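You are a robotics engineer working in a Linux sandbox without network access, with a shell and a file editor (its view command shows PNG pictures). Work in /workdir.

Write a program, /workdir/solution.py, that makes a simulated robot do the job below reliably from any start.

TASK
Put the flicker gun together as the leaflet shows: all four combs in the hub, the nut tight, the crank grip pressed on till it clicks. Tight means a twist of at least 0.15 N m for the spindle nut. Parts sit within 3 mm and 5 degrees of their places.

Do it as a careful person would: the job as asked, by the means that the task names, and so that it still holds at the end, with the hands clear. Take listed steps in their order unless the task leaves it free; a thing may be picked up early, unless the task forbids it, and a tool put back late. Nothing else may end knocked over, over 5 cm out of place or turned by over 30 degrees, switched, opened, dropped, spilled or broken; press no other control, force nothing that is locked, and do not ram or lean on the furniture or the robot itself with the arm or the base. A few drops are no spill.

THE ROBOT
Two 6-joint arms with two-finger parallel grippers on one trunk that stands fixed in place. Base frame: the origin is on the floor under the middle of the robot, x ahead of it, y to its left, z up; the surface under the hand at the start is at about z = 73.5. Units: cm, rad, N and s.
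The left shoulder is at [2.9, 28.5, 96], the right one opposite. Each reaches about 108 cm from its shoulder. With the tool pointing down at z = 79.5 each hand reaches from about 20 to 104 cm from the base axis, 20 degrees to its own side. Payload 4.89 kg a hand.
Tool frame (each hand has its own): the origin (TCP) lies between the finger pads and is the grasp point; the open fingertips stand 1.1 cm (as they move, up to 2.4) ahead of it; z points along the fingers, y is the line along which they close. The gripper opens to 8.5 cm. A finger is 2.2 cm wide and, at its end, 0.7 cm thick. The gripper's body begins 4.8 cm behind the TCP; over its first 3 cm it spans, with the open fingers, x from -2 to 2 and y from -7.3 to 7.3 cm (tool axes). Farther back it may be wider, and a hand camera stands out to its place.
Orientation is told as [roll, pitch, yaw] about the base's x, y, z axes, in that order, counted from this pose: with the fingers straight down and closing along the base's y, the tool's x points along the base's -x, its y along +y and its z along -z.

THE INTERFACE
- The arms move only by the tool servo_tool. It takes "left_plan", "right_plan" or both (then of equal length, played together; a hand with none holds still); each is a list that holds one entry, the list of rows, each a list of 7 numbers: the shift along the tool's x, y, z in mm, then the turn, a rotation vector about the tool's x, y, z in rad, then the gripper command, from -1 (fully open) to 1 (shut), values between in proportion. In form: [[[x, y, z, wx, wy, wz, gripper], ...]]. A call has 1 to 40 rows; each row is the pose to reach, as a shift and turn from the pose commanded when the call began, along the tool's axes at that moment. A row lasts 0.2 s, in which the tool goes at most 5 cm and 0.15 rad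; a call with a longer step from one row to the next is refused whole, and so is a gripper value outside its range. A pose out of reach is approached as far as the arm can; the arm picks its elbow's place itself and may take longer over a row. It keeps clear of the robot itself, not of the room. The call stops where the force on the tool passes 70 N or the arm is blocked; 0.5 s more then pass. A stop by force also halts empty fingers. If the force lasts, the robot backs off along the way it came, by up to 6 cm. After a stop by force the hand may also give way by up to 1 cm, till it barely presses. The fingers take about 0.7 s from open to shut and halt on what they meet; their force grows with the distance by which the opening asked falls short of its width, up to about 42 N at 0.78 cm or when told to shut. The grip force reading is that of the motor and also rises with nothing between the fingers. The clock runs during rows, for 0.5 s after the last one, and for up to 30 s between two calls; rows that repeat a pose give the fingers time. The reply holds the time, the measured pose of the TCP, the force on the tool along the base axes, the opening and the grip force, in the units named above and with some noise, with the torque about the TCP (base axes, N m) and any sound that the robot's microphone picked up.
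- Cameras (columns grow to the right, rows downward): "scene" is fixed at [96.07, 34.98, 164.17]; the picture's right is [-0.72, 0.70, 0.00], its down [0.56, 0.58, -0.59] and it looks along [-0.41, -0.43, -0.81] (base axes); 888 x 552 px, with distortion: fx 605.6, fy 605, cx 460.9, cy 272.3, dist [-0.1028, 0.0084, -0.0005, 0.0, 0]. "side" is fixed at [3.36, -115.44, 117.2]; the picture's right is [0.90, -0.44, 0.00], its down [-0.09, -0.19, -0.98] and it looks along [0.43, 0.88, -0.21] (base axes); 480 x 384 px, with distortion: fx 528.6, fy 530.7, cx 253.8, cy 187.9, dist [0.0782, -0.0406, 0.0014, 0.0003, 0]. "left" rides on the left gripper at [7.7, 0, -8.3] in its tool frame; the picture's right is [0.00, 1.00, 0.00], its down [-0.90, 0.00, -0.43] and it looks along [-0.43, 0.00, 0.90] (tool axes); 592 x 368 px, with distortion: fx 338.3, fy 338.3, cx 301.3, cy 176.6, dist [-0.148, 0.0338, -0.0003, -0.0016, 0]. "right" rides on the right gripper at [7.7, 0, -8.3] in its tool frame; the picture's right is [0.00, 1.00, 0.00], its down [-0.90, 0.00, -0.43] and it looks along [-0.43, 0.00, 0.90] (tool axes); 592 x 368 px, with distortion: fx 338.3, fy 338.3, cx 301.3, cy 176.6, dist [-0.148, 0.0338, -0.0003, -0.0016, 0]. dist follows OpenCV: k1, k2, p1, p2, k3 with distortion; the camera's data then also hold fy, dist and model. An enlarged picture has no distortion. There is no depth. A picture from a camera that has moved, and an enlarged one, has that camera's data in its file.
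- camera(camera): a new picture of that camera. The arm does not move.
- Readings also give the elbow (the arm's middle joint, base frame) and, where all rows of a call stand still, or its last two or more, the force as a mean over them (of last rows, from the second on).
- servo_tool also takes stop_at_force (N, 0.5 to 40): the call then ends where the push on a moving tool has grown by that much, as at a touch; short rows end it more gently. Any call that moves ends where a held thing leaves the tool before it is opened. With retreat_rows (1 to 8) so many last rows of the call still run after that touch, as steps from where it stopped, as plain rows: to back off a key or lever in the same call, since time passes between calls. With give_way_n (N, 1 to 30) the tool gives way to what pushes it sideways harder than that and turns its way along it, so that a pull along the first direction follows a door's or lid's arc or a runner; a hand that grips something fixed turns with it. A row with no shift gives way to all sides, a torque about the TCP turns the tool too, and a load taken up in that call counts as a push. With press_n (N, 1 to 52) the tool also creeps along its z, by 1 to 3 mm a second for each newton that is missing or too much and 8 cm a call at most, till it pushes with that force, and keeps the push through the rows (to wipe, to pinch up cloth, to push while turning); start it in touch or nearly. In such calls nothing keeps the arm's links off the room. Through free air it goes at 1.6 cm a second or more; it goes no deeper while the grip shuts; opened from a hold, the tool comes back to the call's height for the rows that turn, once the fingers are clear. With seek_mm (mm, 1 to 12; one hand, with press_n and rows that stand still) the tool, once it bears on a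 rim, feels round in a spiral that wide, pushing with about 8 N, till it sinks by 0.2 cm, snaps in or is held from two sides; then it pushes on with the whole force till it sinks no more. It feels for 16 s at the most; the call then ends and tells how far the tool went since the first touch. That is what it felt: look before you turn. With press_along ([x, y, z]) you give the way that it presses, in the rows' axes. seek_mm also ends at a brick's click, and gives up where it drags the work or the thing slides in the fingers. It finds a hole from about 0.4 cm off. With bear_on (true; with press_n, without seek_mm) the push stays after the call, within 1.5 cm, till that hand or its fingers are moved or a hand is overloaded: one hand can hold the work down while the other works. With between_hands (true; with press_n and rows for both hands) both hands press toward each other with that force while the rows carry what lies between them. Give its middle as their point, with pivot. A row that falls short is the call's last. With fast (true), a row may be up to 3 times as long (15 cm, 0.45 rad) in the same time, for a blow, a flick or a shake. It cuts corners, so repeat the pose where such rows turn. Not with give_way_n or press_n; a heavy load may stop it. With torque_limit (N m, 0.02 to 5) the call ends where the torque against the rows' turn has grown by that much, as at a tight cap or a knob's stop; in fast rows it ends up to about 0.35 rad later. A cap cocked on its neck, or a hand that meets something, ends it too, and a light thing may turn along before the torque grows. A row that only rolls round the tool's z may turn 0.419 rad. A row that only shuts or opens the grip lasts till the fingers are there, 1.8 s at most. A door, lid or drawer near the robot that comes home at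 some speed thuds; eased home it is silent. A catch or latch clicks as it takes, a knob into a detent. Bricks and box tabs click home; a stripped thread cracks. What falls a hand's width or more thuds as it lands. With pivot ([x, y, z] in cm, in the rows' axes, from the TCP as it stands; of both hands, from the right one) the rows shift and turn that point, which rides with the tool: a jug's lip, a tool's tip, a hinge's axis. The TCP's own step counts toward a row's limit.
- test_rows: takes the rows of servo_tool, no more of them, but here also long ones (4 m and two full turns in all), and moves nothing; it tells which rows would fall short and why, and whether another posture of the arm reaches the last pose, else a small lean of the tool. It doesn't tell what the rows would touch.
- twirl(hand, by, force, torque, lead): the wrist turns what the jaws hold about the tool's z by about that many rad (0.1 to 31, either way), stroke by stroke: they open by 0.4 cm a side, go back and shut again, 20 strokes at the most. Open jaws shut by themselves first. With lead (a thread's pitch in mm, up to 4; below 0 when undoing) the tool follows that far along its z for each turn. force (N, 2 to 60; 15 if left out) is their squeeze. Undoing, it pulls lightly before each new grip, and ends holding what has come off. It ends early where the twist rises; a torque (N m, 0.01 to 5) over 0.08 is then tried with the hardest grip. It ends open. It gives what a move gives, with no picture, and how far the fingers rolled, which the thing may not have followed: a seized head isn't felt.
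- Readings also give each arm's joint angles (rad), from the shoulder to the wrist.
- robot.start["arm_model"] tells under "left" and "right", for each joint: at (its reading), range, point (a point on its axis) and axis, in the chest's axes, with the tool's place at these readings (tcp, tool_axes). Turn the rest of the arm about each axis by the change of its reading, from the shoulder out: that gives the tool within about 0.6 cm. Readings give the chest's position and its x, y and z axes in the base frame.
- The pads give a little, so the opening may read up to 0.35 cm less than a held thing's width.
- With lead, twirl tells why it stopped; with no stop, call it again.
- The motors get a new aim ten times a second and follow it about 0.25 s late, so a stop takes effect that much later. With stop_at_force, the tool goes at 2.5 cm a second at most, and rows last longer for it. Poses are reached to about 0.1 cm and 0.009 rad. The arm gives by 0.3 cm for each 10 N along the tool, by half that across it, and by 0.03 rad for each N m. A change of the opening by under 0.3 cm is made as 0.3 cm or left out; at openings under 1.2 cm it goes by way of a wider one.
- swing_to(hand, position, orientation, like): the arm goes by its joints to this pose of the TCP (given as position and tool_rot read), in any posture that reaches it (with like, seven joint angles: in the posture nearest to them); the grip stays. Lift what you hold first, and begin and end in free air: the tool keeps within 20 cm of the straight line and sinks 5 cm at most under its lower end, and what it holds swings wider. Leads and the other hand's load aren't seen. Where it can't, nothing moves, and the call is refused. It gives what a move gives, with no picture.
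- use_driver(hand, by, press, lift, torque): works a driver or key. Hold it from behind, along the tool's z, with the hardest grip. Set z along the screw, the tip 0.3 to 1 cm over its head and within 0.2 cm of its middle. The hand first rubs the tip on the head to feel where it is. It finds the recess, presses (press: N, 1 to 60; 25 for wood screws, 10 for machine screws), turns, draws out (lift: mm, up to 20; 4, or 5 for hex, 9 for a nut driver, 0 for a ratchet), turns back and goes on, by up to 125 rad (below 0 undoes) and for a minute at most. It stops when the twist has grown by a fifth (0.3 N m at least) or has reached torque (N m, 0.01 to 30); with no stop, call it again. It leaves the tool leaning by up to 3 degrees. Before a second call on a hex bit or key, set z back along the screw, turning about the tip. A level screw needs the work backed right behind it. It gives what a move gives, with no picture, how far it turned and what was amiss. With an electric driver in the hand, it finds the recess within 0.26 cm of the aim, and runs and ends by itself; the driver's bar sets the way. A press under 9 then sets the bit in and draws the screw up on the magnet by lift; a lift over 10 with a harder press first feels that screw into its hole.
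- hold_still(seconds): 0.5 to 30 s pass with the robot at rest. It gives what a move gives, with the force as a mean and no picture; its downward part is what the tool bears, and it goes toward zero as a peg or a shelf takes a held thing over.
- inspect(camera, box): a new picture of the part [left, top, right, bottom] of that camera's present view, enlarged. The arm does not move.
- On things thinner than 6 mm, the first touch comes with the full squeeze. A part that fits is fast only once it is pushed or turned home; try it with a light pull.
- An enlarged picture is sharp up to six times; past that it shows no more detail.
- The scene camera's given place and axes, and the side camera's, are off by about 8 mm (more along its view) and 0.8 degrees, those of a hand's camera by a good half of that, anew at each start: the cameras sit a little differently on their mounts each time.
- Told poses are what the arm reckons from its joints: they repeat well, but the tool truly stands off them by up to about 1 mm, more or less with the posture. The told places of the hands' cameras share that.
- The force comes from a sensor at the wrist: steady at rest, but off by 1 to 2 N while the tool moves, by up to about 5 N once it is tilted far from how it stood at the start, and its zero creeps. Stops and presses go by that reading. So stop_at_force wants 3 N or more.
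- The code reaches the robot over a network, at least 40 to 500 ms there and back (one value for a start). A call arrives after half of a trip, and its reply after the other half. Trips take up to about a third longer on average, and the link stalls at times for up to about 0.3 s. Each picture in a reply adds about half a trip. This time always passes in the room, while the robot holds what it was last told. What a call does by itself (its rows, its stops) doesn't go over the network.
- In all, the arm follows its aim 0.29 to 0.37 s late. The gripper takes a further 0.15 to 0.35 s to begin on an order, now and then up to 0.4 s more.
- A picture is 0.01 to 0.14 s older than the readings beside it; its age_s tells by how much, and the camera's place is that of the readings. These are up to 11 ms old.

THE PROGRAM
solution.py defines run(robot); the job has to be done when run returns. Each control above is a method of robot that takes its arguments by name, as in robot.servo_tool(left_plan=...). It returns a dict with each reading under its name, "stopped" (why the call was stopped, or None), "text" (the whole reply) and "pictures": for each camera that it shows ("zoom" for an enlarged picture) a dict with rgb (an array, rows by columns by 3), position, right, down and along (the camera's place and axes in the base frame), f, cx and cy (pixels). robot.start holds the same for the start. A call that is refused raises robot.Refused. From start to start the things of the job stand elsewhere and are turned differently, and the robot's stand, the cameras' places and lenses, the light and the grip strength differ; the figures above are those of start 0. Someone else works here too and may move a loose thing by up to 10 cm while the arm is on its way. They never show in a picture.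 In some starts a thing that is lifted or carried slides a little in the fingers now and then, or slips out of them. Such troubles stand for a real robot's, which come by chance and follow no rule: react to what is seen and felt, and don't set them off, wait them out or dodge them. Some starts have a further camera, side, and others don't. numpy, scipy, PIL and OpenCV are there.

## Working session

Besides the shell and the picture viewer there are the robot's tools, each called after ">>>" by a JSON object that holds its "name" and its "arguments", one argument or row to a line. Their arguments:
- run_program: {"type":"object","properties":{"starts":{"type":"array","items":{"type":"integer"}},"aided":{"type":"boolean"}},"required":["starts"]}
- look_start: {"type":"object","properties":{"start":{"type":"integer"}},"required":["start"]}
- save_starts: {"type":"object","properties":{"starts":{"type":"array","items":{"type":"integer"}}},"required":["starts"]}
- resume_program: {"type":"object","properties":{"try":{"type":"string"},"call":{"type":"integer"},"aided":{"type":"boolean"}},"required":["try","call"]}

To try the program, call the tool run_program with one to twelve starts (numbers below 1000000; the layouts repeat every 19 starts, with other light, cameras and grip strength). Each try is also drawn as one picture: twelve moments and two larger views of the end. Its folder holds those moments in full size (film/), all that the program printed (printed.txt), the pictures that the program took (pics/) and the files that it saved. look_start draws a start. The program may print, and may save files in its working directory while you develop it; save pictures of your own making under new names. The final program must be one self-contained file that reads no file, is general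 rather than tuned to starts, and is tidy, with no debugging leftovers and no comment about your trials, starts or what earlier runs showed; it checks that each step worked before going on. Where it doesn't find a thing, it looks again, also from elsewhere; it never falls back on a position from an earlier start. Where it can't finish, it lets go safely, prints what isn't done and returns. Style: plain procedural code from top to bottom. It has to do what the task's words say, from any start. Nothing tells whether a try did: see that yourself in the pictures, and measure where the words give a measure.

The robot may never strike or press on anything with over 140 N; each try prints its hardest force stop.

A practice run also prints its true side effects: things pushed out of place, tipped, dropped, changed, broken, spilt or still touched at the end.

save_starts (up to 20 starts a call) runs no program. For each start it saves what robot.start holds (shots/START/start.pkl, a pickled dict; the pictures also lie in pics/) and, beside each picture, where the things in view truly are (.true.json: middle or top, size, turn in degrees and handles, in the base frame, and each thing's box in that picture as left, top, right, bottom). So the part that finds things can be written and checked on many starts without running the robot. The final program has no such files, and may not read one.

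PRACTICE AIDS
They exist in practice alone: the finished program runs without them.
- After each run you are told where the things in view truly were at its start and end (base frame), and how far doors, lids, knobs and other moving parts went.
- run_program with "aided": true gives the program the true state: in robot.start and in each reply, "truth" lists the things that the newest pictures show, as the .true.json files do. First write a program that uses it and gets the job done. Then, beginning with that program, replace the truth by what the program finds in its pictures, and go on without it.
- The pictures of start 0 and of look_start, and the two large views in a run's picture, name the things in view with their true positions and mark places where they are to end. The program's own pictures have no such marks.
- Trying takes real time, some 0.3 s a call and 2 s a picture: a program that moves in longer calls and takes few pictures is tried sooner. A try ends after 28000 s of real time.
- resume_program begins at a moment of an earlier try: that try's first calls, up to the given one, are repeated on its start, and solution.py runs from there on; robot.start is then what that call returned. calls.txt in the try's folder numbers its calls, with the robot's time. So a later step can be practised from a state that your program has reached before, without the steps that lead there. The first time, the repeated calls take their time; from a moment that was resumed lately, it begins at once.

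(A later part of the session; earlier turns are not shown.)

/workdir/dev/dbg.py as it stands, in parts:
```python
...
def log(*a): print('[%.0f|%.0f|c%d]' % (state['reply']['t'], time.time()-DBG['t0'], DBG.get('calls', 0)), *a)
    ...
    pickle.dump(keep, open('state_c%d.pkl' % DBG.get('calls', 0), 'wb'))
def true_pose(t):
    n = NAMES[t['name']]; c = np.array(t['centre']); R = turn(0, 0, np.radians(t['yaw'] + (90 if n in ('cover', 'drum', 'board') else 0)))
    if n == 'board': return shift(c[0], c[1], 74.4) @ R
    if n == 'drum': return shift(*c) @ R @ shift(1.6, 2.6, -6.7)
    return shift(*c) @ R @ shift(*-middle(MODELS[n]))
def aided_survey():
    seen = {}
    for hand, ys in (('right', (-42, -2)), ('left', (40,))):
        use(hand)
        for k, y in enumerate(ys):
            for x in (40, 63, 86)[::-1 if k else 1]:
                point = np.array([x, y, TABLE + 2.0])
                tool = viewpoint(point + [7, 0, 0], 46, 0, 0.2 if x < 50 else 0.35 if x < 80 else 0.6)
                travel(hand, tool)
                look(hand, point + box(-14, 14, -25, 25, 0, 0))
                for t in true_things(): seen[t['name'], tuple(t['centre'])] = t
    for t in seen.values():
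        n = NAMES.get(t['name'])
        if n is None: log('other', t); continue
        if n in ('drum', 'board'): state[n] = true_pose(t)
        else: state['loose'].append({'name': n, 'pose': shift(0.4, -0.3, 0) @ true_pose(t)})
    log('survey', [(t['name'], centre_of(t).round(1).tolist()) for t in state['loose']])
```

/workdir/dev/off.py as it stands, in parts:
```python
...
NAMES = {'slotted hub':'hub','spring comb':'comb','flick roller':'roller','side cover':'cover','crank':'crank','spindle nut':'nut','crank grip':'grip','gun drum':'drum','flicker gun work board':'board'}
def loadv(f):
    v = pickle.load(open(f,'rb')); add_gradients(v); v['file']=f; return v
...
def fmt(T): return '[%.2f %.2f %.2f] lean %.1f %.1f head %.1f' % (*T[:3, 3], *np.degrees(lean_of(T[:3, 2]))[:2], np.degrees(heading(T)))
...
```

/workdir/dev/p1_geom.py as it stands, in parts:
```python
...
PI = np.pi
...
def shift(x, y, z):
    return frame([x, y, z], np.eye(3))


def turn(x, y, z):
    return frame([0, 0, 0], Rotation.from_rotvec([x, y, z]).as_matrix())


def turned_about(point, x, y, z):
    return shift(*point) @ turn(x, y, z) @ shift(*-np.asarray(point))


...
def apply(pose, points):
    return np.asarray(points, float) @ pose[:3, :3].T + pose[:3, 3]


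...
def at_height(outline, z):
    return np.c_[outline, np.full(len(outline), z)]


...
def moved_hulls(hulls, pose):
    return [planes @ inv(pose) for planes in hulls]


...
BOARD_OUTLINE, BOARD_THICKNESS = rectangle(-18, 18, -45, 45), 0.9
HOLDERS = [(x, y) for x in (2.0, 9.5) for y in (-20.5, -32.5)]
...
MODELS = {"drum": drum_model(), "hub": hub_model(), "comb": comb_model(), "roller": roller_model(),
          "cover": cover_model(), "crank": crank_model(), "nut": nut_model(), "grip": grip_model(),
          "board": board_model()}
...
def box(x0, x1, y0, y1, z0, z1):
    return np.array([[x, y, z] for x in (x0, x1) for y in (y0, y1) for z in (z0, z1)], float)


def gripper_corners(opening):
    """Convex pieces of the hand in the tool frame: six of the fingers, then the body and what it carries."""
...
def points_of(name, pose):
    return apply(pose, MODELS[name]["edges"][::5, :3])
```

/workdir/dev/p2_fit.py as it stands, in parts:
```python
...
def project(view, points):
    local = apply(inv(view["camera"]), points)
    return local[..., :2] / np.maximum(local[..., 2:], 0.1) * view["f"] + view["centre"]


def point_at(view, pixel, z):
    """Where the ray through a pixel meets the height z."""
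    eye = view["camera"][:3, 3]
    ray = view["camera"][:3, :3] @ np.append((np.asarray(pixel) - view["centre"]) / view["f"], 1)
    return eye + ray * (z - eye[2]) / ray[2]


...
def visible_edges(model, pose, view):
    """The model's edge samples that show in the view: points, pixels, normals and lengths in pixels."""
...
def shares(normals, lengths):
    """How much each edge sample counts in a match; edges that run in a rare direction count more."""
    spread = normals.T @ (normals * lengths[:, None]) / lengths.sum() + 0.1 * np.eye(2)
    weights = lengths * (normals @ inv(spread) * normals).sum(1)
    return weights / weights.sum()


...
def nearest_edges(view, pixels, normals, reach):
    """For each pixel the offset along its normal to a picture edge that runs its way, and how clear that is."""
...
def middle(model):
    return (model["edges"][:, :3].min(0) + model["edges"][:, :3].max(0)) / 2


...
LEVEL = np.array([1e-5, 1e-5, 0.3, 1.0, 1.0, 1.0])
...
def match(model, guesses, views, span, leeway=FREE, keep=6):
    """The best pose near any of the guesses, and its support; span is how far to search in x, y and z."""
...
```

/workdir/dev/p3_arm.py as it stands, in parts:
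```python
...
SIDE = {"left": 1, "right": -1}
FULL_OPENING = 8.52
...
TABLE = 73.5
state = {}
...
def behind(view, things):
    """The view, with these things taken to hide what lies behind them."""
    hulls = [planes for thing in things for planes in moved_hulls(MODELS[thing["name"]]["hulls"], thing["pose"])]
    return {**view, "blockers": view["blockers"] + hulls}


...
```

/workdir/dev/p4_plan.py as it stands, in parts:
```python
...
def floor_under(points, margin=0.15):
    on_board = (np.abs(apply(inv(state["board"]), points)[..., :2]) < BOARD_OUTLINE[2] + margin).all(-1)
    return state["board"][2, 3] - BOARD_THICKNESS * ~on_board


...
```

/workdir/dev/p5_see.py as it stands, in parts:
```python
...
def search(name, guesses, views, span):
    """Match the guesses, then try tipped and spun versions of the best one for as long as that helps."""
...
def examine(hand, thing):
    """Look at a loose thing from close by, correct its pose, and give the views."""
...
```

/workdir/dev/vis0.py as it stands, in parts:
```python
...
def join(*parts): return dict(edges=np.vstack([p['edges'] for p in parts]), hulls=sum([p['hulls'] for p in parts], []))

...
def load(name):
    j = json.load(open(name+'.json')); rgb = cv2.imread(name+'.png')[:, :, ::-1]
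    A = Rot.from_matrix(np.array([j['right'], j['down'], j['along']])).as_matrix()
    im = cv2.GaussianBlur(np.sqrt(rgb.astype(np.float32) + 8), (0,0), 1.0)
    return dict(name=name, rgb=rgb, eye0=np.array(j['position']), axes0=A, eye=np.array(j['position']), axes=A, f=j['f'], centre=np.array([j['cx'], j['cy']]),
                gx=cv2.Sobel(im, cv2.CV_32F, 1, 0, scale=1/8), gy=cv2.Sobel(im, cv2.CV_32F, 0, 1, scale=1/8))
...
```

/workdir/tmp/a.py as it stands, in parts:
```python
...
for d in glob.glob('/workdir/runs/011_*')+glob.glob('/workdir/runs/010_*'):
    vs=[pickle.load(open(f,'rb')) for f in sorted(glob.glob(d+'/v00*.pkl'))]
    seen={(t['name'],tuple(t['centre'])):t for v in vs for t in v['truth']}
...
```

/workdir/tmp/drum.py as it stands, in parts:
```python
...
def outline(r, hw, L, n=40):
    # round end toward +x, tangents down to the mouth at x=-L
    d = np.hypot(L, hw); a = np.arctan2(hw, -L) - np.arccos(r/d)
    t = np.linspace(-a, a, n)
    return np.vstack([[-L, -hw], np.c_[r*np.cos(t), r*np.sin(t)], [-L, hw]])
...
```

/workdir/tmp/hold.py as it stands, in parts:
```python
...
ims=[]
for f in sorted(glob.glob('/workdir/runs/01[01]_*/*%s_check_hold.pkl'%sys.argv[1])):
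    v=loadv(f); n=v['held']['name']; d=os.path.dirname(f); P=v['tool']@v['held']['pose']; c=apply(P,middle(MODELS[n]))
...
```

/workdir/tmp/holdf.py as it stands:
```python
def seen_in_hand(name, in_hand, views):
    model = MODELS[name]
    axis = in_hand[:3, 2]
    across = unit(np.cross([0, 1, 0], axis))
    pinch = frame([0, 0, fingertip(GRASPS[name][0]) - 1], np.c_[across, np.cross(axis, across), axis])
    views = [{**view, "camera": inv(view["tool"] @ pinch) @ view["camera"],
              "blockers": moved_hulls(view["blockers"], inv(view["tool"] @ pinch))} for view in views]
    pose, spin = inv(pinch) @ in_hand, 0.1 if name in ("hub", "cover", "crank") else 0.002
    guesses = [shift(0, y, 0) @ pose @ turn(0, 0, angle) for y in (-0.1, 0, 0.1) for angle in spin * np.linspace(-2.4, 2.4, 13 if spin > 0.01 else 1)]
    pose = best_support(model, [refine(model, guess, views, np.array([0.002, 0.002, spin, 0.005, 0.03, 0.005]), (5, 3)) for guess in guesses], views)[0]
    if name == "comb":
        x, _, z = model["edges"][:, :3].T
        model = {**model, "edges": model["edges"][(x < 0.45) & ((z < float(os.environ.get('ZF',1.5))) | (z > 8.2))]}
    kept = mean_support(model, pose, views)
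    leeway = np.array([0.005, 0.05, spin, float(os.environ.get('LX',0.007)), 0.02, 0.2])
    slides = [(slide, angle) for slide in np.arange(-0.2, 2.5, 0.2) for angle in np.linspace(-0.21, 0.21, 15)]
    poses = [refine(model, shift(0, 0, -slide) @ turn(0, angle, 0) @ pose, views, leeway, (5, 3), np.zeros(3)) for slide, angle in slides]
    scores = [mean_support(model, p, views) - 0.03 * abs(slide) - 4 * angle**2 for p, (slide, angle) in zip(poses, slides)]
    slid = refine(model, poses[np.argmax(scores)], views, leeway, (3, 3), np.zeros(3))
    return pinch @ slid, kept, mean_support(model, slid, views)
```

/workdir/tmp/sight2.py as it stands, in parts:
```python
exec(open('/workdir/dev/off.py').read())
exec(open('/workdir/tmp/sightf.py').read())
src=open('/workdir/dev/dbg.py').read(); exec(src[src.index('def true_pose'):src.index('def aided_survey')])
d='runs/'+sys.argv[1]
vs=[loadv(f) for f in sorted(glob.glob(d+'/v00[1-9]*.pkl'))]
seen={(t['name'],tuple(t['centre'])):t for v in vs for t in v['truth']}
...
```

View /workdir/tmp/m.png

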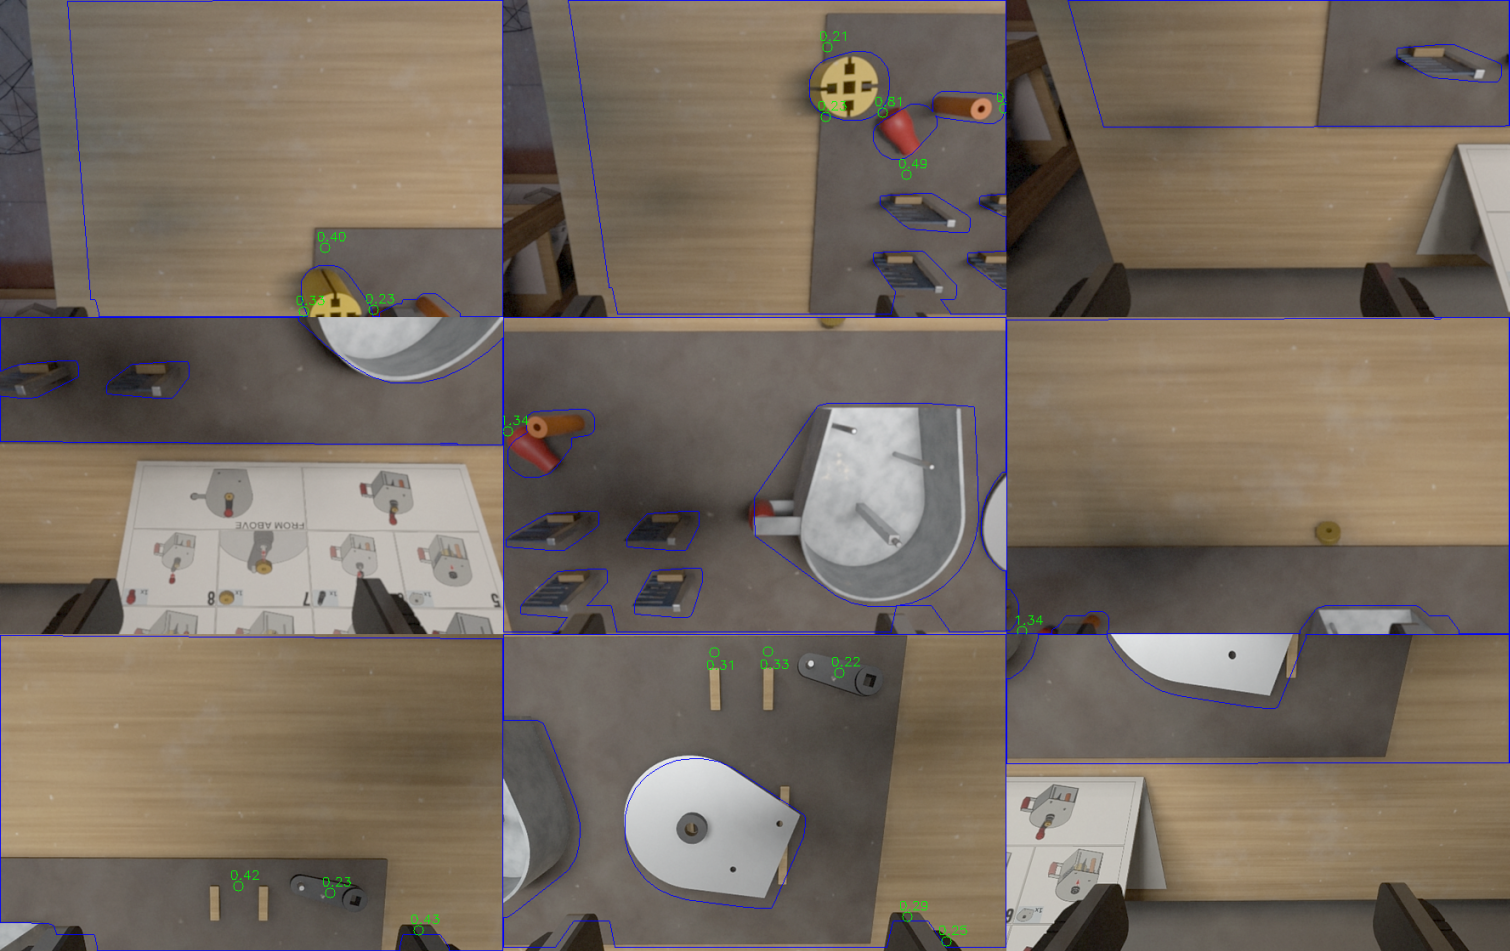

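```bash
cd /workdir; cat > tmp/sightf.py <<'E'
# What sets each part off from the table and the board: weights of log red, green and blue, the least width
# with which it shows, and the height of its middle.
LOOKS = {"cover": ((-1, 0.4, 1), 7, 1), "hub": ((-1, 2, -1), 2.5, 4), "grip": ((1, -2, 1), 1.5, 2),
         "roller": ((1.5, -0.5, -1), 0.9, 3), "comb": ((-1, 0, 1), 0.8, 3.5), "crank": ((-1, 0, 1), 1.3, 1.5),
         "nut": ((-0.5, 2, -1), 1.5, 1.5)}


def tone_of(view, weights):
    return np.log(cv2.GaussianBlur(view["rgb"].astype(np.float32), (0, 0), 1.2) + 6) @ np.float32(weights)


def find_board(views):
    """The board lies where a rectangle of its size is greyer inside than outside."""
    grid = np.mgrid[20:125:0.5, -85:85:0.5, TABLE + 1:TABLE + 2][..., 0].transpose(1, 2, 0)
    total = 0
    for view in views:
        pixels, tone = project(view, grid).astype(np.float32), tone_of(view, (-1, 0, 1))
        total += cv2.remap(np.dstack([tone, np.ones_like(tone)]), pixels[..., 0], pixels[..., 1], cv2.INTER_LINEAR)
    tone, found = total[..., 0] / (total[..., 1] + 1e-3), []
    for yaw in np.arange(-0.3, 0.31, 0.03):
        around = apply(turn(0, 0, -yaw), np.mgrid[-35:35.1:0.5, -55:55.1:0.5, 0:1][..., 0].transpose(1, 2, 0))
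        outside = (np.abs(around[..., :2]) - BOARD_OUTLINE[2]).max(-1)
        inner, outer = np.abs(outside + 1.5) < 1.2, np.abs(outside - 1.5) < 1.2
        contrast = cv2.filter2D(tone, -1, inner / inner.sum() - outer / outer.sum())
        found.append((contrast.max(), shift(*grid.reshape(-1, 3)[contrast.argmax()]) @ turn(0, 0, yaw)))
    return max(found, key=lambda entry: entry[0])


def silhouette(view, points):
    """A mask of the picture that is set inside the points' outline."""
    mask = np.zeros(view["rgb"].shape[:2], np.uint8)
    in_front = apply(inv(view["camera"]), points)[:, 2] > 1
    if in_front.any():
        cv2.fillConvexPoly(mask, cv2.convexHull(project(view, points[in_front]).astype(np.int32)), 1)
    return mask


def unexplored(view, known):
    """Masks of the board's and the table's top in the picture, less the fingers and the things that are known."""
    covered = [apply(view["tool"], piece * [1.4, 1, 1] + [0, 0, 0.5]) for piece in gripper_corners(FULL_OPENING)[:6]]
    covered += [apply(state["board"], fitting) for fitting in FITTINGS]
    for thing in known:
        points = points_of(thing["name"], thing["pose"])
        covered.append(np.vstack([points, at_height(points[:, :2], TABLE + 0.5)]))
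    free = cv2.dilate(np.max([silhouette(view, points) for points in covered], 0), np.ones((7, 7))) == 0
    board, table = (silhouette(view, apply(state["board"], top.reshape(3, -1).T)) > 0
                    for top in (np.mgrid[-18:19:3, -45:46:3, 0:1], np.mgrid[-42:22:3, -72:73:3, -0.9:0]))
    return free & board, free & table & ~board


def sightings(name, views, known):
    """Places where something of the part's colour and size shows, the likeliest first."""
    weights, width, height = LOOKS[name]
    found = []
    for view in views:
        tone, contrast = tone_of(view, weights), np.zeros(view["rgb"].shape[:2], np.float32)
        for region in unexplored(view, known):
            if region.any():
                contrast[region] = tone[region] - np.median(tone[region])
        size = int(width * view["f"] * -view["camera"][2, 2] / (view["camera"][2, 3] - TABLE)) | 1
        if name != "cover":
            contrast -= cv2.medianBlur(np.uint8(np.clip(128 + 100 * contrast, 0, 255)), 81) / np.float32(100) - 1.28
        response = cv2.GaussianBlur(cv2.morphologyEx(contrast, cv2.MORPH_OPEN, np.ones((size, size))), (0, 0), 0.4 * size)
        for _ in range(5):
            peak = np.unravel_index(response.argmax(), response.shape)
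            labels = cv2.connectedComponents(np.uint8(response > 0.5 * response[peak]))[1]
            blob = labels == labels[peak]
            found.append((response[peak], point_at(view, np.argwhere(blob).mean(0)[::-1], TABLE + height)))
            response[cv2.dilate(np.uint8(blob), np.ones((15, 15))) > 0] = 0
    places = []
    for strength, place in sorted(found, key=lambda entry: -entry[0]):
        if strength > 0.03 and all(norm(place - other[0]) > 3 for other in places):
            places.append((place, strength))
    return places

FITTINGS = ([box(x0, x1, y - 0.5, y + 0.5, 0, 0.8) for x0, x1, y in ((-15, -11, 26), (-15, -11, 31.6), (-3, 9, 22), (-3, 9, 33.2))]
            + [box(x + dx - 0.4, x + dx + 0.4, y - 4.2, y - 1.2, 0, 2.0) for x, y in HOLDERS for dx in (-0.55, 0.55)])
E
cat > tmp/sight.py <<'E'
exec(open('/workdir/dev/off.py').read())
exec(open('/workdir/tmp/sightf.py').read())
src=open('/workdir/dev/dbg.py').read(); exec(src[src.index('def true_pose'):src.index('def aided_survey')])
for d in sorted(glob.glob('runs/01[01]_*')):
    vs=[loadv(f) for f in sorted(glob.glob(d+'/v00[1-9]*.pkl'))]
    seen={(t['name'],tuple(t['centre'])):t for v in vs for t in v['truth']}
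    T=[(NAMES[t['name']],t) for t in seen.values() if t['name'] in NAMES]
    st=pickle.load(open(sorted(glob.glob(d+'/state_c*.pkl'),key=lambda f:int(f.split('_c')[-1][:-4]))[0],'rb'))
    t0=time.process_time()
    c,B=find_board(vs); B0=true_pose([t for n,t in T if n=='board'][0])
    drum,q=match(MODELS['drum'],[B@turn(0,0,y) for y in np.arange(-6,7)*0.1],[v for v in vs if len(visible_edges(MODELS['drum'],B,v)[0])>100],(11,11,0),np.array([1e-5,1e-5,0.3,1,1,0.1]))
    print(d[5:],'board %.2f'%c,fmt(inv(B0)@B),'drum %.2f'%q,fmt(inv(st['drum'])@drum))
    for v in vs: v['camera']=v['tool']@st[v['hand']]['mount']
    B,q=match(MODELS['board'],[B],vs,(0,0,0),LEVEL); print('    refined %.2f'%q,fmt(inv(B0)@B))
    state['board']=B; known=[{'name':'drum','pose':st['drum']}]; out=[]
    for name in LOOKS:
        ts=[t for n,t in T if n==name]
        pl=sightings(name,vs,known)
        hit=[min(norm(p[:2]-t['centre'][:2]) for t in ts)<4.5 for p,s in pl]
        txt=''
        for t in ts:
            k=next((k for k,(p,s) in enumerate(pl) if norm(p[:2]-t['centre'][:2])<4.5),None)
            txt+=' MISS' if k is None else ' #%d %.2f e%.1f'%(k,pl[k][1],norm(pl[k][0][:2]-t['centre'][:2]))
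            P=true_pose(t)
            if 30<t['tilt']<150: P=P@turned_about(middle(MODELS[name]),0,np.radians(t['tilt']),0)
            known.append({'name':name,'pose':P})
        out.append('%s%s f%.2f'%(name,txt,max([s for (p,s),h in zip(pl,hit) if not h],default=0)))
    print('   ',' | '.join(out),'%.1fs'%(time.process_time()-t0))
E
python3 tmp/sight.py
```

```text
010_start13 board 0.37 [-0.50 0.00 0.10] lean 0.0 0.0 head -0.0 drum 0.62 [-0.14 -0.14 -0.00] lean -0.0 0.0 head -0.6
    refined 0.58 [0.01 -0.09 0.05] lean 0.0 0.0 head -0.1
    cover #1 0.23 e0.2 f0.59 | hub #0 0.27 e2.8 f0.06 | grip #0 1.04 e0.2 f0.12 | roller #0 2.08 e1.8 f1.28 | comb #3 0.49 e2.4 #6 0.37 e2.2 #1 0.50 e3.0 #2 0.49 e2.6 f0.58 | crank #0 0.56 e0.5 f0.30 | nut #0 0.57 e0.4 f0.25 2.3s
010_start4 board 0.35 [-0.50 0.00 0.10] lean 0.0 0.0 head -0.0 drum 0.61 [-0.20 -0.05 0.04] lean -0.0 0.0 head 0.5
    refined 0.37 [-0.14 -0.22 0.24] lean 0.0 0.0 head -0.1
    cover MISS f0.13 | hub #1 0.36 e1.6 f0.47 | grip #0 0.89 e0.1 f0.04 | roller #0 2.22 e1.3 f1.78 | comb #5 0.42 e2.6 #3 0.44 e3.7 #0 0.51 e2.7 #1 0.47 e3.5 f0.29 | crank #1 0.18 e0.9 f0.26 | nut #0 0.99 e0.4 f0.25 2.3s
011_start0 board 0.36 [0.00 0.00 0.10] lean 0.0 0.0 head -0.0 drum 0.90 [-0.02 0.17 0.35] lean 0.0 0.0 head 0.0
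    refined 0.51 [-0.03 0.00 -0.12] lean -0.0 -0.0 head -0.0
    cover #1 0.49 e4.4 f0.71 | hub #1 0.19 e1.8 f0.46 | grip #0 1.05 e0.4 f0.14 | roller #0 1.64 e0.6 f1.49 | comb #6 0.35 e3.1 #9 0.27 e1.8 #5 0.40 e3.6 #4 0.42 e2.1 f0.61 | crank #0 0.58 e1.5 f0.14 | nut #0 0.71 e0.6 f0.21 2.2s
011_start11 board 0.37 [0.00 0.00 0.10] lean 0.0 0.0 head -0.0 drum 0.94 [-0.15 -0.25 0.23] lean -0.0 0.0 head 0.8
    refined 0.43 [0.01 -0.20 0.50] lean -0.0 -0.0 head 0.1
    cover #0 0.57 e3.3 f0.12 | hub #0 0.11 e0.3 f0.07 | grip #0 0.79 e0.1 f0.13 | roller #0 1.72 e0.5 f0.82 | comb #2 0.47 e3.8 #7 0.30 e2.1 #3 0.45 e3.7 #4 0.43 e2.4 f0.51 | crank #1 0.17 e0.5 f0.35 | nut #0 0.71 e0.5 f0.25 2.2s
011_start13 board 0.37 [-0.50 0.00 0.10] lean 0.0 0.0 head -0.0 drum 0.62 [-0.09 -0.17 -0.08] lean -0.0 0.0 head -1.5
    refined 0.55 [-0.14 -0.12 0.09] lean 0.0 0.0 head -0.0
    cover #2 0.09 e2.8 f0.56 | hub #0 0.27 e2.8 f0.17 | grip #0 1.04 e0.1 f0.12 | roller #0 2.08 e1.9 f1.28 | comb #3 0.48 e2.4 #6 0.40 e3.6 #1 0.50 e3.0 #2 0.49 e2.5 f0.58 | crank #0 0.56 e0.6 f0.31 | nut #0 0.58 e0.4 f0.32 2.3s
011_start17 board 0.34 [-0.50 -0.50 0.10] lean 0.0 0.0 head -0.0 drum 0.76 [-0.05 -0.66 -0.18] lean 0.0 -0.0 head 0.2
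    refined 0.51 [-0.08 -0.42 -0.21] lean 0.0 -0.0 head 0.1
    cover #0 0.36 e3.3 f0.10 | hub #0 0.12 e2.0 f0.00 | grip #0 1.06 e0.1 f0.04 | roller #0 1.98 e0.2 f0.69 | comb #2 0.40 e2.7 #4 0.34 e3.5 #0 0.55 e2.5 #1 0.47 e3.2 f0.26 | crank #1 0.19 e0.0 f0.21 | nut #3 0.22 e0.4 f0.26 2.3s
011_start21 board 0.37 [0.00 0.00 0.10] lean 0.0 0.0 head -0.0 drum 0.90 [0.11 0.67 0.24] lean 0.0 -0.0 head 0.0
    refined 0.60 [-0.06 0.02 -0.03] lean 0.0 0.0 head -0.2
    cover #9 0.04 e0.5 f0.50 | hub #1 0.12 e1.7 f0.20 | grip #0 1.05 e0.1 f0.10 | roller #0 2.08 e1.3 f0.89 | comb #6 0.23 e3.2 #3 0.40 e3.3 #1 0.52 e2.4 #2 0.48 e3.4 f0.52 | crank #0 0.44 e3.0 f0.13 | nut #0 0.69 e0.5 f0.24 2.2s
011_start22 board 0.38 [0.00 0.50 0.10] lean 0.0 0.0 head -0.0 drum 0.90 [0.01 0.30 0.11] lean -0.0 -0.0 head 0.7
    refined 0.46 [0.03 -0.09 0.17] lean -0.0 -0.0 head 0.1
    cover MISS f0.54 | hub #0 0.13 e0.7 f0.09 | grip #0 1.26 e0.1 f0.05 | roller #0 1.97 e1.3 f1.14 | comb #2 0.41 e3.5 #5 0.29 e2.0 #0 0.48 e3.7 #1 0.43 e2.3 f0.23 | crank #0 0.17 e0.6 f0.14 | nut #0 0.45 e0.3 f0.25 2.1s
011_start26 board 0.33 [0.00 -0.50 0.10] lean 0.0 0.0 head -0.0 drum 0.51 [0.35 -0.32 0.00] lean -0.0 0.0 head -1.3
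    refined 0.64 [0.05 0.02 0.04] lean 0.0 0.0 head -0.0
    cover #0 0.58 e3.1 f0.14 | hub #0 0.06 e1.3 f0.00 | grip #0 0.86 e0.2 f0.06 | roller #0 2.07 e1.4 f0.68 | comb #3 0.40 e3.0 #4 0.39 e3.3 #1 0.44 e3.1 #5 0.37 e1.6 f0.47 | crank #1 0.17 e2.4 f0.31 | nut #0 0.32 e0.7 f0.25 2.1s
011_start29 board 0.34 [-0.50 0.50 0.10] lean 0.0 0.0 head -0.0 drum 0.87 [0.09 -0.01 0.09] lean -0.0 0.0 head 0.8
    refined 0.47 [0.07 0.02 -0.03] lean -0.0 0.0 head 0.1
    cover #0 0.67 e3.9 f0.23 | hub #1 0.16 e1.4 f0.27 | grip #0 0.99 e0.5 f0.05 | roller #0 1.32 e1.2 f1.10 | comb #3 0.42 e3.0 #7 0.38 e2.1 #0 0.48 e3.4 #4 0.42 e1.7 f0.47 | crank #1 0.19 e1.1 f0.27 | nut #0 0.40 e0.3 f0.24 1.9s
011_start31 board 0.34 [-0.50 0.00 0.10] lean 0.0 0.0 head -0.0 drum 0.93 [-0.18 -0.05 0.38] lean 0.0 -0.0 head 0.5
    refined 0.63 [-0.06 0.04 -0.14] lean 0.0 0.0 head 0.0
    cover MISS f0.53 | hub #0 0.67 e1.1 f0.00 | grip #0 1.14 e0.3 f0.14 | roller #0 1.65 e0.3 f0.87 | comb #6 0.32 e2.9 #8 0.29 e1.7 #3 0.47 e3.5 #4 0.42 e2.0 f0.59 | crank #0 0.58 e0.6 f0.13 | nut #0 0.70 e0.1 f0.22 1.8s
011_start33 board 0.36 [-0.50 0.00 0.10] lean 0.0 0.0 head -0.0 drum 0.80 [-0.52 0.26 0.10] lean -0.0 -0.0 head -0.1
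    refined 0.69 [0.01 0.06 0.05] lean -0.0 0.0 head 0.0
    cover #0 0.69 e2.0 f0.11 | hub #0 0.46 e2.8 f0.44 | grip #0 1.07 e0.2 f0.14 | roller #1 1.46 e1.0 f1.49 | comb #2 0.46 e2.5 #4 0.41 e2.4 #1 0.48 e2.5 #3 0.43 e2.2 f0.60 | crank #0 0.58 e0.3 f0.13 | nut #1 0.87 e0.4 f1.01 1.9s
011_start5 board 0.35 [0.00 0.50 0.10] lean 0.0 0.0 head -0.0 drum 0.60 [0.33 0.86 0.17] lean -0.0 -0.0 head -0.5
    refined 0.40 [-0.07 0.11 -0.15] lean -0.0 -0.0 head 0.1
    cover #0 0.33 e3.9 f0.13 | hub #0 0.39 e2.0 f0.00 | grip #0 1.06 e0.1 f0.04 | roller #0 1.48 e1.1 f0.20 | comb #1 0.50 e2.7 #5 0.43 e2.3 #0 0.52 e2.8 #2 0.47 e2.1 f0.22 | crank #0 0.18 e0.2 f0.14 | nut #0 0.24 e0.2 f0.16 2.1s
011_start9 board 0.39 [0.00 -0.50 0.10] lean 0.0 0.0 head -0.0 drum 0.64 [0.15 -0.58 -0.10] lean -0.0 0.0 head -0.0
    refined 0.56 [-0.03 -0.26 -0.13] lean 0.0 -0.0 head 0.1
    cover #5 0.05 e3.0 f0.13 | hub #0 0.28 e3.5 f0.17 | grip #0 0.78 e0.3 f0.15 | roller #0 1.87 e1.3 f1.45 | comb #2 0.45 e2.6 #4 0.42 e3.6 #1 0.49 e2.8 #3 0.43 e3.7 f0.60 | crank #0 0.58 e1.3 f0.27 | nut #0 0.91 e0.3 f0.80 2.0s
```

```bash
cd /workdir; python3 - <<'E'
s=open('tmp/sightf.py').read()
a=s.index('def sightings'); b=s.index('FITTINGS = (')
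s=s[:a]+'''def sightings(name, views, known):
    """Places where something of the part's colour and size shows, the likeliest first."""
    weights, width, height = LOOKS[name]
    tones, masks = np.array([tone_of(view, weights) for view in views]), np.array([unexplored(view, known) for view in views])
    contrasts, found = np.zeros_like(tones), []
    for hand in SIDE:
        for region in masks.swapaxes(0, 1) & np.array([view["hand"] == hand for view in views])[:, None, None]:
            contrasts[region] = tones[region] - np.median(tones[region])
    for view, contrast in zip(views, contrasts):
        if name != "cover":
            contrast -= cv2.medianBlur(np.uint8(np.clip(128 + 100 * contrast, 0, 255)), 121) / np.float32(100) - 1.28
        size = width * view["f"] * -view["camera"][2, 2] / (view["camera"][2, 3] - TABLE)
        response = cv2.GaussianBlur(np.maximum(contrast, -0.05), (0, 0), 0.3 * size)
        for _ in range(5):
            peak = np.unravel_index(response.argmax(), response.shape)
            labels = cv2.connectedComponents(np.uint8(response > 0.5 * response[peak]))[1]
            blob = labels == labels[peak]
            found.append((response[peak], point_at(view, np.argwhere(blob).mean(0)[::-1], TABLE + height)))
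            response[cv2.dilate(np.uint8(blob), np.ones((int(size) + 5,) * 2)) > 0] = 0
    places = []
    for strength, place in sorted(found, key=lambda entry: -entry[0]):
        if strength > 0.03 and all(norm(place - other[0]) > 3 for other in places):
            places.append((place, strength))
    return places

'''+s[b:]
a=s.index('LOOKS = {'); b=s.index('def tone_of')
s=s[:a]+'''LOOKS = {"cover": ((-1, 0.4, 1), 14, 1), "hub": ((-1, 2, -1), 5, 4), "grip": ((1, -2, 1), 3, 2),
         "roller": ((1.5, -0.5, -1), 2, 3), "comb": ((-1, 0, 1), 2.5, 3.5), "crank": ((-1, 0, 1), 2.5, 1.5),
         "nut": ((-0.6, 1.9, -1), 2, 1.5)}


'''+s[b:]
open('tmp/sightf.py','w').write(s)
s=open('tmp/sight.py').read()
s=s.replace("    print(d[5:],'board","    (lambda *a:0)(d[5:],'board").replace("print('    refined","(lambda *a:0)('    refined").replace("print('   ',' | '","print(d[14:].ljust(2),' | '")
open('tmp/sight.py','w').write(s)
E
python3 tmp/sight.py
```

```text
13 cover #0 0.60 e2.0 f0.26 | hub #0 0.88 e0.6 f0.25 | grip #0 1.04 e0.1 f0.14 | roller #0 1.98 e1.9 f1.07 | comb #4 0.38 e3.1 #8 0.32 e2.3 #1 0.42 e3.0 #2 0.41 e2.6 f0.57 | crank #0 0.57 e1.2 f0.35 | nut #1 0.89 e0.4 f0.98 2.0s
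4  cover #0 0.42 e1.2 f0.37 | hub #0 0.84 e0.9 f0.40 | grip #0 0.97 e0.1 f0.07 | roller #0 2.21 e1.3 f1.36 | comb #4 0.37 e2.6 #3 0.38 e3.8 #0 0.43 e2.9 #1 0.41 e3.3 f0.32 | crank #1 0.18 e1.4 f0.32 | nut #0 0.93 e0.4 f0.24 1.9s
0  cover #1 0.55 e2.2 f0.58 | hub #0 0.78 e1.7 f0.42 | grip #0 1.05 e0.3 f0.18 | roller #0 1.42 e0.6 f1.25 | comb #4 0.30 e3.1 #9 0.17 e1.6 #2 0.35 e3.7 #3 0.33 e2.1 f0.55 | crank #0 0.55 e1.8 f0.21 | nut #0 0.79 e0.5 f0.14 1.9s
11 cover #0 0.61 e3.7 f0.20 | hub #0 0.47 e0.7 f0.22 | grip #0 1.01 e0.1 f0.16 | roller #0 1.51 e0.5 f0.86 | comb #2 0.32 e3.7 #7 0.19 e2.1 #3 0.32 e3.8 #0 0.33 e2.4 f0.32 | crank #0 0.32 e3.5 f0.29 | nut #0 0.84 e0.5 f0.27 1.9s
13 cover #0 0.58 e2.0 f0.26 | hub #0 0.88 e0.6 f0.25 | grip #0 1.04 e0.2 f0.14 | roller #0 1.97 e1.9 f1.09 | comb #4 0.37 e3.1 #6 0.35 e3.8 #1 0.43 e2.9 #2 0.41 e2.5 f0.57 | crank #0 0.57 e1.4 f0.36 | nut #1 0.89 e0.3 f0.99 1.9s
17 cover #1 0.47 e1.8 f0.56 | hub #0 0.74 e0.2 f0.21 | grip #0 1.05 e0.1 f0.11 | roller #0 1.82 e1.9 f0.90 | comb #5 0.25 e2.6 #3 0.28 e3.7 #0 0.40 e2.5 #1 0.33 e3.8 f0.27 | crank #1 0.21 e0.3 f0.27 | nut #0 0.45 e0.3 f0.19 2.0s
21 cover #0 0.48 e3.9 f0.20 | hub #0 0.72 e0.8 f0.35 | grip #0 1.04 e0.2 f0.17 | roller #0 1.98 e1.3 f0.94 | comb #9 0.16 e2.3 #3 0.33 e3.3 #1 0.40 e2.4 #2 0.39 e3.4 f0.46 | crank #0 0.46 e2.8 f0.17 | nut #0 0.83 e0.4 f0.16 2.3s
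22 cover #1 0.50 e2.0 f0.52 | hub #0 0.46 e0.6 f0.28 | grip #0 1.23 e0.2 f0.14 | roller #0 1.96 e1.3 f1.16 | comb #1 0.31 e3.3 #6 0.19 e2.0 #2 0.30 e3.9 #0 0.35 e2.4 f0.21 | crank #0 0.21 e0.1 f0.16 | nut #0 0.55 e0.3 f0.23 2.3s
26 cover #0 0.54 e0.7 f0.20 | hub #0 0.60 e0.1 f0.17 | grip #0 0.96 e0.1 f0.15 | roller #0 2.03 e1.5 f0.86 | comb #5 0.32 e3.3 #4 0.34 e3.3 #1 0.41 e3.0 #6 0.31 e2.5 f0.43 | crank #4 0.18 e2.9 f0.43 | nut #0 0.44 e0.8 f0.18 2.3s
29 cover #0 0.65 e1.1 f0.37 | hub #0 0.49 e0.5 f0.30 | grip #0 0.96 e0.4 f0.07 | roller #0 1.23 e1.2 f1.10 | comb #2 0.33 e3.0 #4 0.30 e2.2 #0 0.41 e3.4 #3 0.32 e1.6 f0.29 | crank #2 0.20 e1.0 f0.29 | nut #0 0.50 e0.3 f0.19 2.3s
31 cover #1 0.49 e1.7 f0.62 | hub #0 1.08 e1.7 f0.30 | grip #0 1.10 e0.3 f0.16 | roller #0 1.47 e0.3 f0.87 | comb #5 0.24 e2.4 #7 0.17 e1.6 #2 0.40 e3.5 #3 0.35 e2.0 f0.55 | crank #0 0.55 e1.5 f0.15 | nut #0 0.80 e0.2 f0.15 2.1s
33 cover #0 0.64 e3.3 f0.18 | hub #0 0.91 e1.4 f0.37 | grip #0 1.05 e0.0 f0.16 | roller #1 1.39 e1.0 f1.43 | comb #3 0.37 e2.9 #4 0.36 e2.8 #1 0.39 e2.4 #2 0.37 e2.2 f0.58 | crank #0 0.58 e0.9 f0.16 | nut #2 0.90 e0.4 f1.31 2.1s
5  cover #0 0.41 e0.7 f0.21 | hub #0 0.92 e0.8 f0.14 | grip #0 1.08 e0.1 f0.09 | roller #0 1.40 e1.1 f0.91 | comb #1 0.47 e2.8 #0 0.48 e2.5 #2 0.44 e2.8 #3 0.42 e2.1 f0.22 | crank #1 0.19 e0.2 f0.22 | nut #0 0.47 e0.2 f0.10 2.3s
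9  cover #0 0.37 e1.9 f0.19 | hub #0 0.77 e2.5 f0.26 | grip #0 0.96 e0.3 f0.19 | roller #0 1.81 e1.4 f1.14 | comb #4 0.38 e2.5 #3 0.38 e3.6 #1 0.42 e2.7 #2 0.39 e3.7 f0.57 | crank #0 0.57 e1.9 f0.35 | nut #1 0.88 e0.3 f0.95 2.5s
```

```bash
cd /workdir; cat >> tmp/sightf.py <<'E'

# The tilts at which each part can rest, as turns about its x and y.
RESTS = {"hub": [(0, 0), (0, PI / 2)], "comb": [(0, 0.044), (PI / 2, 0.075)], "roller": [(0, 0), (0, PI / 2)],
         "cover": [(0, 0)], "crank": [(0, 0), (PI / 2, 0), (-PI / 2, 0), (PI, 0)],
         "nut": [(0, 0), (0, 0.75), (0, PI / 2), (0, PI)], "grip": [(0, 0), (0, 1.5), (0, PI)]}


def resting(name, rest, place, yaw):
    """The pose of a part that rests on the table or the board with its middle over this place."""
    pose = shift(*place[:2], 0) @ turn(0, 0, yaw) @ turn(0, rest[1], 0) @ turn(rest[0], 0, 0) @ shift(*-middle(MODELS[name]))
    points = points_of(name, pose)
    return shift(0, 0, (floor_under(points) - points[:, 2]).max()) @ pose


def resting_guesses(name, place):
    guesses = []
    for rest in RESTS[name]:
        on_end = rest[1] % PI == 0
        count = 1 if on_end and name in ("roller", "nut", "grip") else 6 if on_end and name == "hub" else 24
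        guesses += [resting(name, rest, place, k * PI / 12) for k in range(count)]
    return guesses


def shows(view, point):
    return (np.abs(project(view, point) / view["size"] - 0.5) < 0.48).all()
E
cat > tmp/sight3.py <<'E'
exec(open('/workdir/dev/off.py').read())
exec(open('/workdir/tmp/sightf.py').read())
for d in sorted(glob.glob('runs/01[01]_*'))[int(sys.argv[1])::2]:
    vs=[loadv(f) for f in sorted(glob.glob(d+'/v00[1-9]*.pkl'))]
    seen={(t['name'],tuple(t['centre'])):t for v in vs for t in v['truth']}
    T=[(NAMES[t['name']],t) for t in seen.values() if t['name'] in NAMES]
    st=pickle.load(open(sorted(glob.glob(d+'/state_c*.pkl'),key=lambda f:int(f.split('_c')[-1][:-4]))[0],'rb'))
    t0=time.process_time()
    c,B=find_board(vs)
    for v in vs: v['camera']=v['tool']@st[v['hand']]['mount']
    B[2,3]=st['drum'][2,3]
    state['board']=match(MODELS['board'],[B],vs,(0,0,0),np.array([1e-5,1e-5,0.1,1,1,0.003]))[0]; known=[{'name':'drum','pose':st['drum']}]; out=[]
    for name in LOOKS:
        ts=[t for n,t in T if n==name]; cands=[]
        for p,s in sightings(name,vs,known)[:len(ts)*2+3]:
            u=[behind(v,known) for v in vs if shows(v,p)]
            if not u: continue
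            pose,q=match(MODELS[name],resting_guesses(name,p),u,(4,4,0.8) if name in('cover','comb','crank') else (2.5,2.5,0.8),np.array([0.05,0.05,0.3,1,1,0.3]))
            c=apply(pose,middle(MODELS[name])); cands.append((q+0.15*min(s,1),q,min(norm(c-t['centre']) for t in ts),pose,c))
        cands.sort(key=lambda c:-c[0]); kept=[]
        for c in cands:
            if all(norm(c[4]-k[4])>2.5 for k in kept): kept.append(c)
        out.append(name+' '+' '.join('%.2f(%.1f)'%(c[1],c[2]) for c in kept[:len(ts)+1]))
        known+=[{'name':name,'pose':c[3]} for c in kept[:len(ts)]]
    print(d[14:].ljust(2),' | '.join(out),'%.0fs'%(time.process_time()-t0),flush=True)
E
export OMP_NUM_THREADS=1; (python3 tmp/sight3.py 0 > tmp/o0 & python3 tmp/sight3.py 1 > tmp/o1; wait); cat tmp/o0 tmp/o1
```

```text
13 cover 0.93(0.2) 0.25(6.9) | hub 0.83(0.1) 0.43(76.1) | grip 0.85(0.1) 0.46(65.8) | roller 0.66(0.5) 0.52(42.4) | comb 0.61(57.3) 0.57(56.5) 0.59(0.6) 0.50(0.4) 0.50(0.3) | crank 0.75(0.6) 0.48(95.5) | nut 0.87(0.2) 0.42(43.7) 31s
0  cover 0.97(0.2) 0.22(28.3) | hub 0.72(0.1) 0.34(40.7) | grip 0.68(0.4) 0.48(38.1) | roller 0.84(0.1) 0.31(57.3) | comb 0.58(0.1) 0.53(49.7) 0.53(0.5) 0.51(46.8) 0.53(0.1) | crank 0.70(1.3) 0.41(56.9) | nut 0.68(0.1) 0.35(65.6) 26s
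13 cover 0.92(0.1) 0.27(6.3) | hub 0.83(0.2) 0.53(6.4) | grip 0.85(0.1) 0.47(66.2) | roller 0.69(0.2) 0.39(56.4) | comb 0.61(57.2) 0.52(50.6) 0.55(0.3) 0.52(0.7) 0.50(0.3) | crank 0.73(0.5) 0.39(94.4) | nut 0.86(0.1) 0.40(31.9) 29s
21 cover 0.87(0.3) 0.33(107.4) | hub 0.85(0.1) 0.33(26.9) | grip 0.65(0.1) 0.42(75.8) | roller 0.66(0.0) 0.41(12.8) | comb 0.64(64.2) 0.58(0.2) 0.54(0.1) 0.53(37.0) 0.53(44.9) | crank 0.80(0.1) 0.35(77.8) | nut 0.74(0.1) 0.48(38.6) 31s
26 cover 0.96(0.1) 0.30(34.6) | hub 0.84(0.1) 0.35(59.5) | grip 0.88(0.1) 0.34(34.0) | roller 0.81(0.1) 0.39(54.7) | comb 0.60(58.2) 0.60(57.1) 0.52(0.3) 0.51(0.1) 0.48(0.1) | crank 0.45(20.2) 0.36(97.6) | nut 0.55(57.0) 0.44(54.5) 31s
31 cover 0.93(0.1) 0.24(28.4) | hub 0.85(0.1) 0.45(50.3) | grip 0.89(0.1) 0.50(71.1) | roller 0.44(0.1) 0.48(11.1) | comb 0.64(47.3) 0.63(41.5) 0.63(0.1) 0.62(0.6) 0.59(0.1) | crank 0.77(0.2) 0.41(24.0) | nut 0.77(0.1) 0.38(60.9) 29s
5  cover 0.88(0.1) 0.34(3.5) | hub 0.70(0.2) 0.28(39.7) | grip 0.89(0.2) 0.44(12.5) | roller 0.90(0.1) 0.43(64.2) | comb 0.59(0.2) 0.57(0.3) 0.54(0.5) 0.54(0.3) 0.45(43.0) | crank 0.69(0.2) 0.46(29.7) | nut 0.86(0.2) 0.38(51.2) 27s
4  cover 0.91(0.3) 0.57(3.0) | hub 0.78(0.1) 0.32(33.3) | grip 0.80(0.1) 0.32(3.8) | roller 0.64(0.1) 0.32(42.2) | comb 0.61(57.7) 0.62(51.3) 0.56(0.1) 0.57(51.1) 0.53(0.2) | crank 0.30(56.2) 0.27(72.1) | nut 0.79(0.1) 0.36(61.2) 28s
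11 cover 0.94(0.1) 0.33(63.4) | hub 0.83(0.1) 0.50(12.7) | grip 0.80(0.3) 0.53(93.5) | roller 0.39(0.3) 0.48(13.7) | comb 0.61(60.1) 0.54(0.2) 0.51(0.4) 0.47(62.0) 0.47(69.5) | crank 0.40(63.0) 0.32(63.6) | nut 0.55(0.4) 0.33(55.9) 31s
17 cover 0.97(0.3) 0.20(90.0) | hub 0.76(0.1) 0.41(40.9) | grip 0.78(0.1) 0.52(27.6) | roller 0.85(0.1) 0.47(31.9) | comb 0.50(0.2) 0.45(0.7) 0.46(0.3) 0.43(39.3) 0.34(61.6) | crank 0.77(0.2) 0.40(45.2) | nut 0.76(0.2) 0.40(34.7) 27s
22 cover 0.92(0.3) 0.24(31.2) | hub 0.81(0.1) 0.32(50.3) | grip 0.54(0.5) 0.43(15.6) | roller 0.54(73.1) 0.38(0.2) | comb 0.59(63.5) 0.50(2.2) 0.42(62.6) 0.39(0.8) 0.38(0.8) | crank 0.76(0.1) 0.37(71.5) | nut 0.58(0.2) 0.42(52.0) 25s
29 cover 0.94(0.1) 0.26(23.6) | hub 0.68(0.1) 0.34(26.3) | grip 0.53(0.3) 0.42(54.1) | roller 0.86(0.2) 0.32(51.4) | comb 0.46(0.6) 0.46(0.5) 0.41(0.6) 0.39(0.8) 0.41(52.0) | crank 0.53(0.8) 0.42(44.1) | nut 0.57(0.2) 0.33(48.1) 31s
33 cover 0.92(0.2) 0.27(19.8) | hub 0.82(0.1) 0.50(34.8) | grip 0.89(0.2) 0.49(72.6) | roller 0.92(0.1) 0.51(57.3) | comb 0.59(0.5) 0.59(0.3) 0.52(0.4) 0.55(56.7) 0.46(0.9) | crank 0.67(0.1) 0.38(49.2) | nut 0.78(0.2) 0.43(31.8) 29s
9  cover 0.74(0.4) 0.29(43.8) | hub 0.61(0.8) 0.24(19.7) | grip 0.89(0.1) 0.43(47.4) | roller 0.89(0.1) 0.45(18.2) | comb 0.54(55.9) 0.50(0.3) 0.51(0.2) 0.47(0.6) 0.47(0.4) | crank 0.48(0.3) 0.35(104.3) | nut 0.79(0.2) 0.57(48.0) 28s
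```

```bash
cd /workdir; cat > tmp/falsepos.py <<'E'
exec(open('/workdir/dev/off.py').read())
exec(open('/workdir/tmp/sightf.py').read())
src=open('/workdir/dev/dbg.py').read(); exec(src[src.index('def true_pose'):src.index('def aided_survey')])
def chance(model,pose,views):
    out=[]
    for view in views:
        _, pixels, normals, lengths = visible_edges(model, pose, view)
        if lengths.sum()<60: out.append(0); continue
        for k in (-9,-6,6,9):
            offsets, clear = nearest_edges(view, pixels+k*normals, normals, 3)
            out.append(float((shares(normals, lengths) * clear * np.exp(-(offsets / 2) ** 2)).sum()))
    return np.mean(out)
res=[]
for d in ['runs/011_start%d'%k for k in ((13,0,5),(9,11,21))[int(sys.argv[1])]]:
    fs=sorted(glob.glob(d+'/*examine.pkl')); done=set()
    B=true_pose([t for f in sorted(glob.glob(d+'/v00*.pkl')) for t in pickle.load(open(f,'rb'))['truth'] if NAMES.get(t['name'])=='board'][0]); state['board']=B
    for f,g in zip(fs[::2],fs[1::2]):
        n=f.split('_')[-2]
        if n in done: continue
        done.add(n)
        vs=[loadv(f),loadv(g)]
        for v in vs: v['blockers']=v['blockers']+moved_hulls(MODELS['board']['hulls'],B)
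        ts=[t for v in vs for t in v['truth'] if NAMES.get(t['name'])==n]
        if not ts: continue
        c=np.array(min(ts,key=lambda t:norm(project(vs[0],np.array(t['centre']))-vs[0]['size']/2))['centre'])
        for name in ('hub','comb','roller','crank','nut','grip'):
            pose,q=search(name,resting_guesses(name,c),vs,(3,3,0.8))
            res.append((name,n,q,chance(MODELS[name],pose,vs)))
pickle.dump(res,open('tmp/fp%s.pkl'%sys.argv[1],'wb'))
E
export OMP_NUM_THREADS=1; (python3 tmp/falsepos.py 0 & python3 tmp/falsepos.py 1; wait); python3 - <<'E'
import pickle
r=sum((pickle.load(open('/workdir/tmp/fp%d.pkl'%k,'rb')) for k in (0,1)),[])
for name in ('hub','comb','roller','crank','nut','grip'):
    print(name,'true',' '.join('%.2f/%.2f'%(q,c) for a,b,q,c in r if a==b==name))
    print('    false',' '.join('%s %.2f/%.2f'%(b,q,c) for a,b,q,c in sorted(r,key=lambda x:-x[2]) if a==name!=b)[:150])
E
```

```text
hub true 0.78/0.20 0.90/0.12 0.92/0.13 0.82/0.25 0.70/0.11 0.89/0.13
    false cover 0.36/0.10 cover 0.35/0.12 nut 0.34/0.17 comb 0.33/0.15 cover 0.32/0.14 comb 0.32/0.17 crank 0.31/0.14 comb 0.30/0.12 crank 0.30/0.18 comb 0.30/0
comb true 0.66/0.23 0.71/0.26 0.62/0.24 0.58/0.22 0.70/0.29 0.65/0.26
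    false hub 0.42/0.24 cover 0.34/0.15 roller 0.34/0.13 roller 0.33/0.09 roller 0.33/0.11 hub 0.33/0.14 hub 0.32/0.15 hub 0.32/0.16 roller 0.32/0.11 hub 0.30/0
roller true 0.94/0.09 0.87/0.11 0.92/0.11 0.89/0.12 0.82/0.10 0.92/0.11
    false crank 0.49/0.16 hub 0.49/0.15 crank 0.46/0.15 hub 0.44/0.22 comb 0.43/0.14 grip 0.41/0.13 crank 0.39/0.18 nut 0.38/0.20 grip 0.38/0.13 hub 0.37/0.09 g
crank true 0.74/0.15 0.76/0.15 0.79/0.19 0.70/0.20 0.64/0.19
    false nut 0.42/0.18 cover 0.40/0.20 hub 0.39/0.19 roller 0.38/0.14 roller 0.37/0.14 cover 0.37/0.19 roller 0.37/0.16 roller 0.37/0.10 comb 0.36/0.17 comb 0.
nut true 0.56/0.20 0.63/0.17 0.58/0.17 0.51/0.19 0.60/0.21
    false crank 0.55/0.16 comb 0.53/0.22 crank 0.51/0.20 comb 0.50/0.28 crank 0.49/0.18 cover 0.49/0.19 comb 0.48/0.27 cover 0.47/0.20 crank 0.47/0.16 cover 0.4
grip true 0.88/0.13 0.86/0.16 0.82/0.17 0.86/0.17 0.65/0.11
    false cover 0.45/0.14 cover 0.45/0.14 cover 0.44/0.18 cover 0.44/0.18 cover 0.44/0.16 crank 0.41/0.18 crank 0.40/0.18 roller 0.39/0.09 cover 0.39/0.13 rolle
```

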